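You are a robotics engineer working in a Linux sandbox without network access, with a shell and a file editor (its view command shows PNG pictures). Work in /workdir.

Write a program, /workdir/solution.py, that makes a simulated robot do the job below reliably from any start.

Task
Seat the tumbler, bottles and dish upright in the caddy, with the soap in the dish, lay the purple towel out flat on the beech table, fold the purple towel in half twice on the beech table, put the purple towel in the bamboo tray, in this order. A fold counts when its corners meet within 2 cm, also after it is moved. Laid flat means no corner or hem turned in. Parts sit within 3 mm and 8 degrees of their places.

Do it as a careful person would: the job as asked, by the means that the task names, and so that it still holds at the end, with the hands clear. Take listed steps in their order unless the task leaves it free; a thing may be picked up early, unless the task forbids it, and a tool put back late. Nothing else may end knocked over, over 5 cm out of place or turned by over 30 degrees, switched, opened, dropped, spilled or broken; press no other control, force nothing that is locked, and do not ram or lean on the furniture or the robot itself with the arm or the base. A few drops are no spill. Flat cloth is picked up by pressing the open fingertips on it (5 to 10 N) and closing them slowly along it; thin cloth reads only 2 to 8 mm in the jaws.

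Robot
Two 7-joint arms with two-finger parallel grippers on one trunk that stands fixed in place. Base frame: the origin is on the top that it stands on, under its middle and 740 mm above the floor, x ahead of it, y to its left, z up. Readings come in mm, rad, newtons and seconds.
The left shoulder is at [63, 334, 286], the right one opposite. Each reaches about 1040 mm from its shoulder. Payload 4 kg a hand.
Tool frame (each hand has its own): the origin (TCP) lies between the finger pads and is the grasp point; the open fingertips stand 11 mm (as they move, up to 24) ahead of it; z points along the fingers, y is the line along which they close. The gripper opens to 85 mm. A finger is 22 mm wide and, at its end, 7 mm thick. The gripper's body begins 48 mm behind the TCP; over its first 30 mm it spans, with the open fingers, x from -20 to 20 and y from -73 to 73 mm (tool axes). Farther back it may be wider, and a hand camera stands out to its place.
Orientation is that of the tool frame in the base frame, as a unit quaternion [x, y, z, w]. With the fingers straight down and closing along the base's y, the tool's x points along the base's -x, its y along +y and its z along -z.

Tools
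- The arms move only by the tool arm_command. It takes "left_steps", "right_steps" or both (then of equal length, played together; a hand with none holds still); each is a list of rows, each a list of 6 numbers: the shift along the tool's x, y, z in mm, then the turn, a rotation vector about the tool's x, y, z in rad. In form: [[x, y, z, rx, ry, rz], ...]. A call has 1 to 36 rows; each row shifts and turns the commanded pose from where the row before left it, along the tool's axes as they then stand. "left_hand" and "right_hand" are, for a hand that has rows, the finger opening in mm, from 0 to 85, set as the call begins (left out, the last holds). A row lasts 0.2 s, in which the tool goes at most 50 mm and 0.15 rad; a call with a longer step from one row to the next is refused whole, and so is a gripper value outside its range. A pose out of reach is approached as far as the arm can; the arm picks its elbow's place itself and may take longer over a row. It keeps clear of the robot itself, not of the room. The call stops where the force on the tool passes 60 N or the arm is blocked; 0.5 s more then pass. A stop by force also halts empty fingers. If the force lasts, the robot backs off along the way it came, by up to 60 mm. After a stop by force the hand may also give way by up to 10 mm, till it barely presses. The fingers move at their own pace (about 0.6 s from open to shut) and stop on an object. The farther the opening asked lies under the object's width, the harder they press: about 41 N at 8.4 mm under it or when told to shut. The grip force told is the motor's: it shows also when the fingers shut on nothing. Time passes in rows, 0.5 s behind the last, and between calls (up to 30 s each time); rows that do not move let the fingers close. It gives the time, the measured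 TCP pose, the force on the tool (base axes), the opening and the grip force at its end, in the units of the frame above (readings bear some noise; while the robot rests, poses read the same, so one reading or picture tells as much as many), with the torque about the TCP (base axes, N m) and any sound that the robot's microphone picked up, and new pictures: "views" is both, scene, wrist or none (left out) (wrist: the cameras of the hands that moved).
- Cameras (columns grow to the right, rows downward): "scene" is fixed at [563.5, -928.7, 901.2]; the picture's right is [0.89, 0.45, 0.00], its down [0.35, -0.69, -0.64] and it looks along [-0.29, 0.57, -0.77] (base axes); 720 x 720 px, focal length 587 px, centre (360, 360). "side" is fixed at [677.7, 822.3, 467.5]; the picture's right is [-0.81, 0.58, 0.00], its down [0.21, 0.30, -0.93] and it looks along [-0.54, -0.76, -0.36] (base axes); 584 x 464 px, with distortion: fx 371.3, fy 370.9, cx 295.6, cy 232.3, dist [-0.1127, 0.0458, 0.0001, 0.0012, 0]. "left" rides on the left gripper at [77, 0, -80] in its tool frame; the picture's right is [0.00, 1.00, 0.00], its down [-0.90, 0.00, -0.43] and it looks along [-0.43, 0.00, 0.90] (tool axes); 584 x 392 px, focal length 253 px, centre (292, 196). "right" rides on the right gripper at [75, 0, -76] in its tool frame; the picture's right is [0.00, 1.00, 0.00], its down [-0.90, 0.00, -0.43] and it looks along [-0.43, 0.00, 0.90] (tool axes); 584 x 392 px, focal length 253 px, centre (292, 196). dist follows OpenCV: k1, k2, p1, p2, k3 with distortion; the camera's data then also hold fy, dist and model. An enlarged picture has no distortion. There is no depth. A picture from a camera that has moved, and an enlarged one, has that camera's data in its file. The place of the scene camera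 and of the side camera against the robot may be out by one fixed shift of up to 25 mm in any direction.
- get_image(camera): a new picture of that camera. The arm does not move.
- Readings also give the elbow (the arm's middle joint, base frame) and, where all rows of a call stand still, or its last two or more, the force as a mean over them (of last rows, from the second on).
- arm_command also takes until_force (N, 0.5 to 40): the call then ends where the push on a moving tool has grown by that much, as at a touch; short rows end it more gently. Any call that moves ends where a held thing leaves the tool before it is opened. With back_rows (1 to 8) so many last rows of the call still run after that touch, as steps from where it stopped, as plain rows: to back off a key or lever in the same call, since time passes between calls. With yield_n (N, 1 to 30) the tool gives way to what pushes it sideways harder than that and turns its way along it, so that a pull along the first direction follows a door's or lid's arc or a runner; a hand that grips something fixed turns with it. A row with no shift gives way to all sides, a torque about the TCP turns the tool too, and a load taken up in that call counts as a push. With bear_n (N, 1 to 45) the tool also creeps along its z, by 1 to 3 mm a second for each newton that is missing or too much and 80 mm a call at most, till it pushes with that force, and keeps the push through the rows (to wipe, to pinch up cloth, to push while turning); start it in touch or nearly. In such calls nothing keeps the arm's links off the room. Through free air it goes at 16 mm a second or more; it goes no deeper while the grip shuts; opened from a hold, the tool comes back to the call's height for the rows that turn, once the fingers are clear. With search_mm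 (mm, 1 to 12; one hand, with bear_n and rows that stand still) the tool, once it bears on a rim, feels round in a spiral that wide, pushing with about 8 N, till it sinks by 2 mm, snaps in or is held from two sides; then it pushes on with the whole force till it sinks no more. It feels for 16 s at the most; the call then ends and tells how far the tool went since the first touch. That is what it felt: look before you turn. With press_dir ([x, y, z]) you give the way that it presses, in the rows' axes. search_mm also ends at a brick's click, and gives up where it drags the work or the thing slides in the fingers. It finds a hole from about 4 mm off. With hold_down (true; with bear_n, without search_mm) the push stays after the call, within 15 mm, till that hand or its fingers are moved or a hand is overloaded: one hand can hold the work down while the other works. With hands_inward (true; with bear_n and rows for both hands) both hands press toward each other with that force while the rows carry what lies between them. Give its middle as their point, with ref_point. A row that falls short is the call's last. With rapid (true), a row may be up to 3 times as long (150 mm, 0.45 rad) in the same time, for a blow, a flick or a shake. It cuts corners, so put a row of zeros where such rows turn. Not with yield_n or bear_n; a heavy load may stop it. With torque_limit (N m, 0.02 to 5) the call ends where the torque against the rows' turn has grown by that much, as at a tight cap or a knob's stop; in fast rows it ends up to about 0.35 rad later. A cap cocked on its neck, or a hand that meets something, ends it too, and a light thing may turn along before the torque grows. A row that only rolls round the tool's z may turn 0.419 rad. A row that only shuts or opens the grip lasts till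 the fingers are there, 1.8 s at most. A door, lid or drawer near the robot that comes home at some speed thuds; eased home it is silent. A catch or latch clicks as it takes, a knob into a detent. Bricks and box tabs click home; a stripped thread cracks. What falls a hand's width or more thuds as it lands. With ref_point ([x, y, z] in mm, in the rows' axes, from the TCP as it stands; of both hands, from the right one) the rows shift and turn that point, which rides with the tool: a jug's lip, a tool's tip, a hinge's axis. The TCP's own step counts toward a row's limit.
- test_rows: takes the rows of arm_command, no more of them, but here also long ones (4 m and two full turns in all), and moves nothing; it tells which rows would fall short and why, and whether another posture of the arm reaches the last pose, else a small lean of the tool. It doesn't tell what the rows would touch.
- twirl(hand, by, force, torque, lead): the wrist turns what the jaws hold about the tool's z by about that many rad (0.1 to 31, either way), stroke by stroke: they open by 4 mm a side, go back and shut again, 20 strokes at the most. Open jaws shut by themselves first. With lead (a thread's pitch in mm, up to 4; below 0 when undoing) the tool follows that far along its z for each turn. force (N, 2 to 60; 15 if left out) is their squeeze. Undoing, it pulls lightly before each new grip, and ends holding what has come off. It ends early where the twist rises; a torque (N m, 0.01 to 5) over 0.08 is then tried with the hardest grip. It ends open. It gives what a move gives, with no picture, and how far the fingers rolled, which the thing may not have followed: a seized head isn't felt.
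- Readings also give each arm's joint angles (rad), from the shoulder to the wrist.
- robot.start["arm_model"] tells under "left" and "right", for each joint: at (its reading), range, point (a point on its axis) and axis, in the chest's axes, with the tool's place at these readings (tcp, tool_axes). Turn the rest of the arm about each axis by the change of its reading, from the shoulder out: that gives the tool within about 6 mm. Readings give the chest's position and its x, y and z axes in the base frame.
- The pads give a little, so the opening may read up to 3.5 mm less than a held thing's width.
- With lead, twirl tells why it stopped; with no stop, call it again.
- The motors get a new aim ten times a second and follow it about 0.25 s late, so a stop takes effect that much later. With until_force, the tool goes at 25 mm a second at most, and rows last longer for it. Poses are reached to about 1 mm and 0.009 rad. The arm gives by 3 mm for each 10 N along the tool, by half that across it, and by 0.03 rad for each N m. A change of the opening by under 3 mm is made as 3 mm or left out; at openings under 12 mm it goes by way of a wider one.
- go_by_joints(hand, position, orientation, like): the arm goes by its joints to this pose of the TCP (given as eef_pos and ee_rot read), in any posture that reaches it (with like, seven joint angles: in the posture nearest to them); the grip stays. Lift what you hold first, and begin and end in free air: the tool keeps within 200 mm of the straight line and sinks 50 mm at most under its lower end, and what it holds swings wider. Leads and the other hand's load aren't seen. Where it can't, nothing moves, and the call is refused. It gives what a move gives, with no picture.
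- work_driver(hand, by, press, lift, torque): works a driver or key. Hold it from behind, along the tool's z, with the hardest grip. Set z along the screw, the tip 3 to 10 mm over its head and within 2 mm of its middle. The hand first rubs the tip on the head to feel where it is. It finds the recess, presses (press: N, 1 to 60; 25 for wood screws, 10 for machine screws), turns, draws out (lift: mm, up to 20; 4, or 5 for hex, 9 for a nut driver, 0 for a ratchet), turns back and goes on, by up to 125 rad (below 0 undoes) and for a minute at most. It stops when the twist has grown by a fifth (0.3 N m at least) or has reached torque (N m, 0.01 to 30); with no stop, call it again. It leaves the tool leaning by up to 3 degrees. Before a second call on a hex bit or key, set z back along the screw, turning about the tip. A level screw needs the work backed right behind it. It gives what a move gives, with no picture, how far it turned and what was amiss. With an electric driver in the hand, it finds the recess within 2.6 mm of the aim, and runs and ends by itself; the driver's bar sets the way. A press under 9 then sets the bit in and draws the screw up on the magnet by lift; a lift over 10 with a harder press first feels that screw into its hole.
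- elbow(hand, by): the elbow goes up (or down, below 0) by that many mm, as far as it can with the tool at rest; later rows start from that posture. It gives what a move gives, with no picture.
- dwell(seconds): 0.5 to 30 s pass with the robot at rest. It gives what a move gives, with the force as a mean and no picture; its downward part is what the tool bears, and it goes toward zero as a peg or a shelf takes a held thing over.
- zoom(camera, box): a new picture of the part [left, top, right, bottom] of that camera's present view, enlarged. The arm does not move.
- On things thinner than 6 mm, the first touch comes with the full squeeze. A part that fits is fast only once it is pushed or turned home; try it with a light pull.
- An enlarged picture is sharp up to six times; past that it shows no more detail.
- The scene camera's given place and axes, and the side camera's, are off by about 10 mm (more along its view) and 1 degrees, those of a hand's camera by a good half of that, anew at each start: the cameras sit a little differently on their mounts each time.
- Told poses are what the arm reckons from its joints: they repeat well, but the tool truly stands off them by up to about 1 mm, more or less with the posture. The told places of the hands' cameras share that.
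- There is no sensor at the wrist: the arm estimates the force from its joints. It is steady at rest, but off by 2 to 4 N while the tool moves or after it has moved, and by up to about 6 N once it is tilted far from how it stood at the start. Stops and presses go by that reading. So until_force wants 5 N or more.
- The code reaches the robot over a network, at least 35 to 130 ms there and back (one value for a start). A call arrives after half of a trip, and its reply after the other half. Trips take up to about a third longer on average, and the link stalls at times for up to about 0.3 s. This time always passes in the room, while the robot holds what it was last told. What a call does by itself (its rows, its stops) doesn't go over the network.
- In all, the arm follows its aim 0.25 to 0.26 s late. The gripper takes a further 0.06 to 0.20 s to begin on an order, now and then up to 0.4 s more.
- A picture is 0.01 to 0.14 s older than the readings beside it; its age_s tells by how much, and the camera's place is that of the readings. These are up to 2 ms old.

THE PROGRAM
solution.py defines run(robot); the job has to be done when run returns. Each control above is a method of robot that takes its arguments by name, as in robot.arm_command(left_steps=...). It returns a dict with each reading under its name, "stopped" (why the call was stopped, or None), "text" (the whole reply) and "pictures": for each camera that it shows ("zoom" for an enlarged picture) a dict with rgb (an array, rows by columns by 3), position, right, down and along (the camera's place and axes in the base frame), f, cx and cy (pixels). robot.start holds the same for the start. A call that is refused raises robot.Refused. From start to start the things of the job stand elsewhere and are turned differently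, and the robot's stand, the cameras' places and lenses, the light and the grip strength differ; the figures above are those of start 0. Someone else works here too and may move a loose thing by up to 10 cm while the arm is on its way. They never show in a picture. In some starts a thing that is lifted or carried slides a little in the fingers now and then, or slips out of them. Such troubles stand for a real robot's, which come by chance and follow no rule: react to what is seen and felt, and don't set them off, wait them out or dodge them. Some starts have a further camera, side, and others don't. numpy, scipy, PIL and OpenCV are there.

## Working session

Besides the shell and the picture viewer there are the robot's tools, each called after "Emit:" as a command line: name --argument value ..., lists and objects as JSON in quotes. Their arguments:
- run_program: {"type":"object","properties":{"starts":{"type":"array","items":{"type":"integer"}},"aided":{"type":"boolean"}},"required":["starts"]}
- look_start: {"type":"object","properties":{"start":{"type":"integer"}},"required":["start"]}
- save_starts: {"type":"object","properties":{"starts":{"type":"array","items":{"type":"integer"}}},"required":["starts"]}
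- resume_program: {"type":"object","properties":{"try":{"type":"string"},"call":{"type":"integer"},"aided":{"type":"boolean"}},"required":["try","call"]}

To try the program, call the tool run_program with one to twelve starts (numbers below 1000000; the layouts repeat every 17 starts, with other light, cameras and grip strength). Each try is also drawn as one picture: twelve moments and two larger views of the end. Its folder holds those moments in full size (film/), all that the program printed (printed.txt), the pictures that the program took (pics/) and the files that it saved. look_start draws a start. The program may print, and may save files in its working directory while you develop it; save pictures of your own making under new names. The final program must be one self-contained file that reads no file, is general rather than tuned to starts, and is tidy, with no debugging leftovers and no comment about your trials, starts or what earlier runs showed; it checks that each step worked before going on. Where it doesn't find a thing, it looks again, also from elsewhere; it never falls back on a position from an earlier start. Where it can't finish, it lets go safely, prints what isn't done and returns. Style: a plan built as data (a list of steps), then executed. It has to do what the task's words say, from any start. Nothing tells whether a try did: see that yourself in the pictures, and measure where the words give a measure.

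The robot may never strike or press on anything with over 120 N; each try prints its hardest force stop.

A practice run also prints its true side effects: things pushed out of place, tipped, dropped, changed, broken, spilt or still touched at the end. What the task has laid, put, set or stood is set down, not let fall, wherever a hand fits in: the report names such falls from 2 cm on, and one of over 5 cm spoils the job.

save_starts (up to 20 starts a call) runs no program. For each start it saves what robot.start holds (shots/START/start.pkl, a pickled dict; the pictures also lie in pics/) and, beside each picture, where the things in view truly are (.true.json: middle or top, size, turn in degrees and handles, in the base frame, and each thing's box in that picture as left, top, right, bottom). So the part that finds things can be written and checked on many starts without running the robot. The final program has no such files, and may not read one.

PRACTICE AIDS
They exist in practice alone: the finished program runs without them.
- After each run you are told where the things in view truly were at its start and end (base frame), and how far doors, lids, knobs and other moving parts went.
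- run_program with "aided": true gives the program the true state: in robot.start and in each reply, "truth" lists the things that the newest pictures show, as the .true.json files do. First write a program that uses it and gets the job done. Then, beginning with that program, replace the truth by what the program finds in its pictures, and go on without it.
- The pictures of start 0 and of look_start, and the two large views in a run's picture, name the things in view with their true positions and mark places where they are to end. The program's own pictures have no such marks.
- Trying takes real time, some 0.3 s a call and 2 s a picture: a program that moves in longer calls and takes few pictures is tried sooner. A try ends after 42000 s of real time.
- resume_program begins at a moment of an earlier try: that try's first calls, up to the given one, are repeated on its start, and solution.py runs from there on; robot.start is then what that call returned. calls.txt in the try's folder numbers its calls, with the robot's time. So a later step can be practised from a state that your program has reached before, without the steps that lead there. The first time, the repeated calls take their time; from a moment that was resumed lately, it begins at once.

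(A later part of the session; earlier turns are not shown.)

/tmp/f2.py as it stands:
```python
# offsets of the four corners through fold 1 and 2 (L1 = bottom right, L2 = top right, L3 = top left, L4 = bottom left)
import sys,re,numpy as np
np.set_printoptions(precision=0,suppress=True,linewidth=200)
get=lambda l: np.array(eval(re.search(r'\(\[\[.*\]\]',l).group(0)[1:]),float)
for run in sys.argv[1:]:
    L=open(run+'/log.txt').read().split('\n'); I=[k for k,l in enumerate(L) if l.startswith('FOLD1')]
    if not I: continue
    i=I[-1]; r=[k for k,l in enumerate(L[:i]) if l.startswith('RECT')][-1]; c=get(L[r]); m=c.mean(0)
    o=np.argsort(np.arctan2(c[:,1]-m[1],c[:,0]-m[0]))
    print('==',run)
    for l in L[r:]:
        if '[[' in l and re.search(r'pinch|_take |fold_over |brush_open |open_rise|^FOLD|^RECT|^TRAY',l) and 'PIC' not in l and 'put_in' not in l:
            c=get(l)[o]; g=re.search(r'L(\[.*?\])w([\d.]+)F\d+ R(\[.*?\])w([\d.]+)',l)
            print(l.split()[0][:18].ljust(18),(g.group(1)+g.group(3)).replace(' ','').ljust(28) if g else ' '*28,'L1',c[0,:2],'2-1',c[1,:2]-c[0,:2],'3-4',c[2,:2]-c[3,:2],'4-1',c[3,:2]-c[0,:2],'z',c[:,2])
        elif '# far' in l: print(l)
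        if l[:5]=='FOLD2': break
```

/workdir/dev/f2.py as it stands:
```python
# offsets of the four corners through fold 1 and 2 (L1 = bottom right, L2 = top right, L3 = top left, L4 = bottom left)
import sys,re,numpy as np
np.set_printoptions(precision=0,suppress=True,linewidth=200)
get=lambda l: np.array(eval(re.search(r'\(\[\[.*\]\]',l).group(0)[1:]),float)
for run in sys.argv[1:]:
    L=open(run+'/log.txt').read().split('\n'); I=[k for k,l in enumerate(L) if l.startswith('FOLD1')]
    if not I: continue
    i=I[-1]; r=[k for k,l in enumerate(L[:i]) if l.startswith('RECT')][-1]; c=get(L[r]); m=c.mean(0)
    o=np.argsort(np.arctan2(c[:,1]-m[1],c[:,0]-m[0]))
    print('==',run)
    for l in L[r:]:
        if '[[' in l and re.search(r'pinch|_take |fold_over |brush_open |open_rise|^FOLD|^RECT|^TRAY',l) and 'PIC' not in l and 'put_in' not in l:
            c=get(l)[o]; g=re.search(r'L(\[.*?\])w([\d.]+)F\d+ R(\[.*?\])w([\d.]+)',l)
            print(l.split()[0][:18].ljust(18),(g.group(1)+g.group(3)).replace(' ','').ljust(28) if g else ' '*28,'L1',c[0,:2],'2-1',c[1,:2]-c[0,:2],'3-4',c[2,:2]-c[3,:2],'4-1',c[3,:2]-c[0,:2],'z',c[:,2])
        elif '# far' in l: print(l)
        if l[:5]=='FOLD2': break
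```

```bash
cd /workdir/runs; grep -c "left the tool" 0*/log.txt | grep -v ":0"; for r in 014_* 015_* 016_* 017_* 022_* 027_*; do g=$(grep "# grip" $r/log.txt | awk '{printf "%s/%d ", int($3), $4}'); [ -n "$g" ] && echo $r $g; done; grep -v " PIC " 027_start43/log.txt | grep -B7 -A1 "STOP" | cut -c1-170
```

```text
005_start0/log.txt:1
005_start3/log.txt:1
006_start0/log.txt:1
007_start1/log.txt:1
009_start1/log.txt:2
009_start4/log.txt:2
010_start3/log.txt:1
014_start11/log.txt:2
014_start3/log.txt:2
015_start1/log.txt:2
015_start3/log.txt:2
018_start10/log.txt:1
018_start9/log.txt:1
019_start4/log.txt:2
021_start1/log.txt:2
021_start5/log.txt:2
022_start22/log.txt:2
023_start24/log.txt:2
027_start40/log.txt:2
027_start43/log.txt:6
027_start44/log.txt:2
014_start0 54/24 54/24 38/24 38/24 29/19 29/24 30/23 29/20
014_start1 54/24 29/24 37/24 30/23 30/23 29/23 30/23 29/23 30/23 53/23
014_start10 54/24 38/24 29/24 30/24 29/24 30/24 53/24 30/24 30/24 29/24 30/24 30/24 30/24 30/24
014_start11 54/31 37/31 37/31 53/25 29/25 30/27 29/25 30/26 29/24 29/24 30/27 29/25
014_start3 52/18 52/18 52/18 53/18 52/18
014_start4 54/20 29/16 30/17 30/16 30/17
015_start1 54/23 30/23 37/24 37/24 29/23 29/23 29/23 29/23 29/23 29/23 29/23 30/23 29/23 29/23 30/23 29/24 29/24
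015_start12 52/23 29/22 30/23 54/30 52/23 29/22 30/22 29/23 38/30
015_start15 53/34 29/27 29/29 29/29 29/30 54/34 38/34 29/26
015_start2 52/22 29/21 30/22 29/22
015_start3 52/18 29/18 30/18 30/21 30/18 29/18 54/21 52/17 54/20 38/21 52/18 29/17 29/18 30/22
015_start9 53/19 30/19 29/18 30/18
022_start17 54/27 38/30 29/23 29/23 29/23 54/30
022_start18 54/29 30/28 29/22 52/22
022_start19 52/20 30/25 30/25 29/24 54/24 38/25
022_start20 53/21 29/21 29/20 30/21 30/21 54/20 38/21
022_start21 53/23 30/23 29/23 29/22 53/23 37/23
022_start22 53/20 29/19 30/19 30/19 53/19 37/20
027_start18 54/28 58/29 29/23 30/28 29/22 30/29 53/29
027_start40 54/17
027_start41 54/25 29/19 30/19 30/19 54/25 38/25 38/25
027_start42 52/19 29/18 30/18 30/18 54/18 38/18
027_start43 53/26 29/20 29/25 29/20 29/20 29/20 29/20 54/25 54/25 38/29 38/26 38/29
027_start44 54/23 38/23 32/0 32/0 32/0 32/0
040_seat_next_pick t75 R[212, -508, 80]w70.1F1   
041_seat_next_pick t76 R[212, -507, 80]w53.1F1   
   # grip 53.10 26.50
042_seat_next_insert t80 R[325, -406, 125]w52.8F1   
   # caddy cadd[428,-398,21]t0.1/0 e(1.0,-0.6,-1.3)y-0.1 0.94
044_seat_next_insert t81 R[327, -407, 117]w52.8F3   
   # entry [-0.7 -0.  25.8] tumb[324,-406,87]t0.2/0 e(0.0,-0.4,0.6)
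045_seat_next_insert t85 R[326, -407, 92]w52.8F3  STOP stopped in row 14 (right hand): the force on the tool changed by as much as was asked; the 
   # short [-0.1  0.4  1.6]
--
   # part bott[295,-616,15]t89.7/90 e(-0.1,-0.2,-0.4) 0.71
   # plan bottle c22 to [ 455. -411.   58.] t0 lean 36/54 yaw 92/65 h62
056_pick_go t100 R[297, -637, 85]w46.4F1   
   # above bott[295,-616,14]t89.9/90 e(0.1,-0.2,-0.7) 0.58
058_seat_next_pick t103 R[295, -636, 30]w46.4F2   
059_seat_next_pick t105 R[295, -636, 30]w29.4F2   
   # grip 29.40 20.00
060_seat_next_insert t107 R[346, -564, 101]w24.3F2  STOP stopped in row 10 (right hand): the held thing left the tool; the commanded pose is now th 
   # TROUBLE stopped in row 10 (right hand): the held thing left the tool; the commanded pose is now the measured one
--
101_seat_next_pick t174 R[469, -655, 27]w46.1F2   
102_seat_next_pick t176 R[469, -655, 28]w29.4F2   
   # grip 29.40 20.40
103_seat_next_insert t183 R[413, -370, 117]w29.4F2   
   # caddy cadd[428,-397,21]t0.4/0 e(0.9,-0.2,-0.9)y0.3 0.76
105_seat_next_insert t184 R[411, -369, 110]w29.4F1   
   # entry [-0.1  0.2 28.9] bott[416,-382,87]t0.4/2 e(0.2,-0.9,-0.2)
106_seat_next_insert t188 R[411, -369, 83]w29.4F2  STOP stopped in row 15 (right hand): the force on the tool changed by as much as was asked; the 
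   # short [-0.1  0.3  1.9]
--
   # part bott[400,-600,41]t0.0/0 e(0.6,-0.3,-0.1) 0.71
   # plan bottle c12 to [ 383. -418.   58.] t0 lean 0/0 yaw 148/-160 h62
117_pick_go t206 R[400, -600, 120]w46.4F2   
   # above bott[399,-600,40]t0.1/0 e(0.0,0.1,-1.1) 0.61
119_seat_next_pick t209 R[399, -600, 65]w46.4F2   
120_seat_next_pick t211 R[399, -601, 65]w29.4F1   
   # grip 29.40 20.50
121_seat_next_insert t212 R[398, -572, 128]w24.3F2  STOP stopped in row 5 (right hand): the held thing left the tool; the commanded pose is now the 
   # TROUBLE stopped in row 5 (right hand): the held thing left the tool; the commanded pose is now the measured one
--
   # plan bottle c45 to [ 300. -656.   41.] t0 lean 36/54 yaw 128/21 h62
142_pick_go t243 R[457, -672, 85]w46.4F2   
   # above bott[445,-656,15]t90.1/90 e(0.9,-0.7,0.2) 0.59
144_seat_next_pick t246 R[458, -671, 29]w46.4F1   
145_seat_next_pick t248 R[458, -671, 29]w29.4F1   
   # grip 29.40 20.50
146_seat_next_set_down t254 R[314, -651, 86]w29.4F2   
147_seat_next_set_down t258 R[313, -651, 62]w29.4F2  STOP stopped in row 16 (right hand): the force on the tool changed by as much as was asked; the 
148_set_down_let_go t259 R[313, -651, 62]w46.4F3   
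--
   # part dish[538,-561,13]t7.6/8 e(-0.2,-0.4,-0.5)y0.2 1.00
   # plan dish c15 to [ 522. -389.   26.] t1 lean 8/1 yaw 71/-174 h62
172_pick_go t301 R[548, -561, 87]w70.1F1   
   # above dish[538,-562,14]t7.1/8 e(-0.3,-1.3,-0.3)y0.2 0.97
174_seat_next_pick t304 R[540, -562, 33]w70.1F1   
175_seat_next_pick t306 R[540, -562, 34]w54.1F3   
   # grip 54.10 25.90
176_seat_next_insert t307 R[544, -539, 90]w48.0F3  STOP stopped in row 6 (right hand): the held thing left the tool; the commanded pose is now the 
   # TROUBLE stopped in row 6 (right hand): the held thing left the tool; the commanded pose is now the measured one
--
217_seat_next_pick t372 R[399, -489, 44]w54.4F2   
218_seat_next_pick t373 R[399, -489, 45]w38.1F2   
   # grip 38.10 29.90
219_seat_next_insert t377 R[528, -388, 89]w38.1F1   
   # caddy cadd[430,-399,21]t1.2/0 e(1.8,-1.9,-0.6)y1.1 0.36
   # TROUBLE the caddy is not where it was
222_recover_go t381 R[399, -489, 80]w38.1F1   
223_execute_recover t384 R[399, -490, 54]w38.1F2  STOP stopped in row 12 (right hand): the force on the tool changed by as much as was asked; the 
224_recover_let_go t385 R[399, -490, 54]w60.2F1   
--
246_seat_next_pick t421 R[400, -489, 45]w54.1F3   
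247_seat_next_pick t422 R[400, -489, 45]w38.1F2   
   # grip 38.10 26.40
248_seat_next_insert t426 R[528, -387, 91]w38.1F1   
   # caddy cadd[430,-399,22]t1.1/0 e(2.0,-1.8,-0.4)y0.9 0.38
   # TROUBLE the caddy is not where it was
251_recover_go t430 R[399, -489, 81]w38.1F2   
252_execute_recover t433 R[401, -489, 51]w38.1F2  STOP stopped in row 12 (right hand): the force on the tool changed by as much as was asked; the 
253_recover_let_go t434 R[401, -489, 50]w60.2F2   grep: 016_start3/log.txt: No such file or directory
grep: 017_start3/log.txt: No such file or directory
```

```bash
cd /workdir/runs; for r in 027_start41 027_start43; do grep -v " PIC " $r/log.txt | grep -B9 "TROUBLE the caddy" | cut -c1-200; echo; done; grep "# survey" 027_start43/log.txt | cut -c1-420
```

```text
   # part soap[387,-509,18]t0.0/0 e(1.3,0.0,-2.3)y-0.5 1.00
   # plan soap c14 to [ 475. -412.   35.] t1 lean 0/1 yaw -167/179 h120
129_pick_go t239 R[388, -508, 95]w54.4F1   
   # above soap[387,-509,18]t0.6/0 e(1.3,0.4,-2.1)y-0.4 1.00
131_seat_next_pick t242 R[387, -509, 41]w54.0F2   
132_seat_next_pick t244 R[387, -510, 41]w38.0F3   
   # grip 38.00 25.40
133_seat_next_insert t248 R[475, -412, 86]w38.0F1   
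   # caddy cadd[381,-412,20]t0.6/0 e(3.4,-0.7,-2.0)y-0.7 0.35
   # TROUBLE the caddy is not where it was

   # part soap[395,-490,20]t0.0/0 e(0.7,-0.8,0.4)y-0.1 0.96
   # plan soap c23 to [ 523. -389.   36.] t1 lean 12/12 yaw 179/-175 h120
215_pick_go t369 R[399, -490, 100]w54.4F2   
   # above soap[395,-490,20]t0.7/0 e(0.9,-0.6,0.3)y-0.1 1.00
217_seat_next_pick t372 R[399, -489, 44]w54.4F2   
218_seat_next_pick t373 R[399, -489, 45]w38.1F2   
   # grip 38.10 29.90
219_seat_next_insert t377 R[528, -388, 89]w38.1F1   
   # caddy cadd[430,-399,21]t1.2/0 e(1.8,-1.9,-0.6)y1.1 0.36
   # TROUBLE the caddy is not where it was
--
   # part soap[395,-490,20]t0.0/0 e(0.8,-0.8,0.2)y0.1 0.96
   # plan soap c23 to [ 523. -389.   36.] t1 lean 12/12 yaw 179/-175 h120
244_pick_go t418 R[400, -490, 99]w54.1F1   
   # above soap[395,-490,20]t0.8/0 e(0.9,-0.6,0.1)y0.1 1.00
246_seat_next_pick t421 R[400, -489, 45]w54.1F3   
247_seat_next_pick t422 R[400, -489, 45]w38.1F2   
   # grip 38.10 26.40
248_seat_next_insert t426 R[528, -387, 91]w38.1F1   
   # caddy cadd[430,-399,22]t1.1/0 e(2.0,-1.8,-0.4)y0.9 0.38
   # TROUBLE the caddy is not where it was

   # survey cadd[428,-397,21]t0.4/0 e(1.0,-0.5,-0.6)y0.2 True tumb[210,-505,49]t0.4/0 e(0.5,-0.4,-0.5) bott[469,-632,16]t90.7/90 e(0.1,-0.7,0.6) bott[295,-616,15]t90.1/90 e(0.5,-0.3,-0.0) bott[400,-600,42]t1.5/0 e(0.7,0.4,0.6) dish[538,-561,14]t5.2/8 e(-0.3,-0.3,0.2)y1.0 soap[395,-490,24]t6.1/0 e(0.8,-1.4,4.0)y-1.6
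   # survey cadd[428,-398,21]t0.1/0 e(1.3,-0.6,-0.9)y0.3 True tumb[324,-407,61]t0.1/0 e(0.5,-0.3,-0.8) bott[323,-608,17]t95.1/96 e(-0.1,-0.1,-0.1) bott[469,-632,15]t90.4/90 e(-0.0,-0.6,-0.5) bott[397,-598,42]t5.9/0 e(-1.9,2.4,0.7) dish[538,-561,14]t4.6/8 e(-0.4,-0.3,-0.4)y1.0 soap[395,-490,24]t14.3/0 e(0.6,-1.3,4.0)y-1.0
   # survey cadd[428,-398,21]t0.2/0 e(1.3,-0.9,-0.6)y0.4 True tumb[324,-408,62]t0.2/0 e(0.6,-0.7,-0.5) bott[455,-411,58]t0.2/0 e(0.4,-1.2,-0.6) bott[416,-383,58]t0.2/0 e(0.5,0.2,-0.7) bott[444,-656,14]t89.1/90 e(0.5,-1.0,-0.6) dish[539,-561,10]t2.7/8 e(0.5,-0.3,-3.6)y0.9 soap[395,-490,24]t13.5/0 e(0.6,-1.3,3.6)y-1.2
   # survey cadd[428,-398,21]t0.8/0 e(0.4,-1.1,-0.5)y0.6 True tumb[324,-408,62]t0.8/0 e(0.8,-0.8,-0.3) bott[456,-411,59]t0.8/0 e(0.5,-1.0,-0.4) bott[417,-383,58]t0.8/0 e(0.6,0.3,-0.7) bott[384,-418,59]t0.8/0 e(-0.2,-1.0,-0.2) dish[551,-553,12]t4.0/7 e(-0.1,-0.1,-0.2)y1.7 soap[395,-490,24]t13.8/0 e(0.6,-1.2,3.7)y-1.2
   # survey cadd[429,-399,22]t1.2/0 e(0.5,-1.8,-0.3)y0.5 True tumb[324,-408,62]t1.2/0 e(0.8,-1.0,-0.1) bott[456,-412,59]t1.2/0 e(0.6,-1.5,-0.1) bott[417,-383,58]t1.2/0 e(0.7,-0.1,-0.6) bott[384,-418,59]t1.2/0 e(-0.1,-1.4,0.1) dish[523,-389,26]t1.2/0 e(0.4,-0.2,-0.6)y0.5 soap[395,-490,24]t14.1/0 e(0.8,-1.2,3.7)y-1.1
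   # survey cadd[429,-399,22]t1.2/0 e(0.5,-1.8,-0.2)y0.5 True tumb[324,-408,62]t1.2/0 e(0.8,-1.1,0.1) bott[456,-411,59]t1.2/0 e(0.6,-1.5,0.1) bott[417,-383,58]t1.2/0 e(0.7,-0.1,-0.5) bott[384,-418,59]t1.2/0 e(-0.1,-1.4,0.3) dish[523,-389,27]t1.2/0 e(0.4,-0.2,-0.4)y0.5 soap[396,-490,24]t13.9/0 e(-0.0,-0.9,3.8)y-0.9
```

```bash
cd /workdir/runs; cat /tmp/f1.py | head -30; python3 /tmp/f1.py 023 2>&1 | tail -14;  python3 /tmp/f1.py 027 2>&1 | tail; python3 /tmp/f2.py 027 2>&1 | tail -12
```

```text
# fold 1 in the frame of the far (rear) edge: hands and top corners
import sys,re,numpy as np
np.set_printoptions(precision=0,suppress=True,linewidth=220)
get=lambda l: np.array(eval(re.search(r'\(\[\[.*\]\]',l).group(0)[1:]),float)
def hands(l):
    g=re.search(r'L(\[.*?\])w([\d.]+)F\d+ R(\[.*?\])w([\d.]+)',l)
    return (np.array(eval(g.group(3)),float),np.array(eval(g.group(1)),float),g.group(4),g.group(2)) if g else None
f=lambda v:'(%3.0f,%3.0f)'%tuple(v[:2])
for run in sys.argv[1:]:
  L=open(run+'/log.txt').read().split('\n')
  for i in [k for k,l in enumerate(L) if l.startswith('FOLD1')]:
    r=[k for k,l in enumerate(L[:i]) if l.startswith('RECT')][-1]; c0=get(L[r]); m=c0.mean(0)
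    o=np.argsort(np.arctan2(c0[:,1]-m[1],c0[:,0]-m[0])); c0=c0[o]
    S=[l for l in L[r:i] if '[[' in l and hands(l) and re.search(r'pinch|_take |fold_over |brush_open |brus',l.split(' t')[0]+' ')]
    P=[l for l in S if 'pinch' in l]; R,Lf,_,_=hands(P[0]); _,_,wr,wl=hands(P[-1])
    s=f"{run[2:]:10} z{c0[1,2]:2.0f},{c0[2,2]:2.0f} W{c0[2,1]-c0[1,1]:.0f}/{c0[3,1]-c0[0,1]:.0f} grip {f(R-c0[1])}{f(Lf-c0[2])} w{wr},{wl}".ljust(72)
    pl=[l for l in S if re.search(r'fold_over t',l)][-1]; R,Lf,_,_=hands(pl); c=get(pl)[o]
    s+=f" place {f(R-c[0])}{f(Lf-c[3])} cor {f(c[1]-c[0])}{f(c[2]-c[3])}"
    B=[l for l in S if 'brush_open t' in l]; c=get(B[1])[o]; s+=f" open {f(c[1]-c[0])}{f(c[2]-c[3])}"
    c=get(L[i])[o]; s+=f" end {f(c[1]-c[0])}{f(c[2]-c[3])}"
    print(s)
Traceback (most recent call last):
  File "/tmp/f1.py", line 10, in <module>
    L=open(run+'/log.txt').read().split('\n')
      ~~~~^^^^^^^^^^^^^^^^
FileNotFoundError: [Errno 2] No such file or directory: '023/log.txt'
Traceback (most recent call last):
  File "/tmp/f1.py", line 10, in <module>
    L=open(run+'/log.txt').read().split('\n')
      ~~~~^^^^^^^^^^^^^^^^
FileNotFoundError: [Errno 2] No such file or directory: '027/log.txt'
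Traceback (most recent call last):
  File "/tmp/f2.py", line 6, in <module>
    L=open(run+'/log.txt').read().split('\n'); I=[k for k,l in enumerate(L) if l.startswith('FOLD1')]
      ~~~~^^^^^^^^^^^^^^^^
FileNotFoundError: [Errno 2] No such file or directory: '027/log.txt'
```

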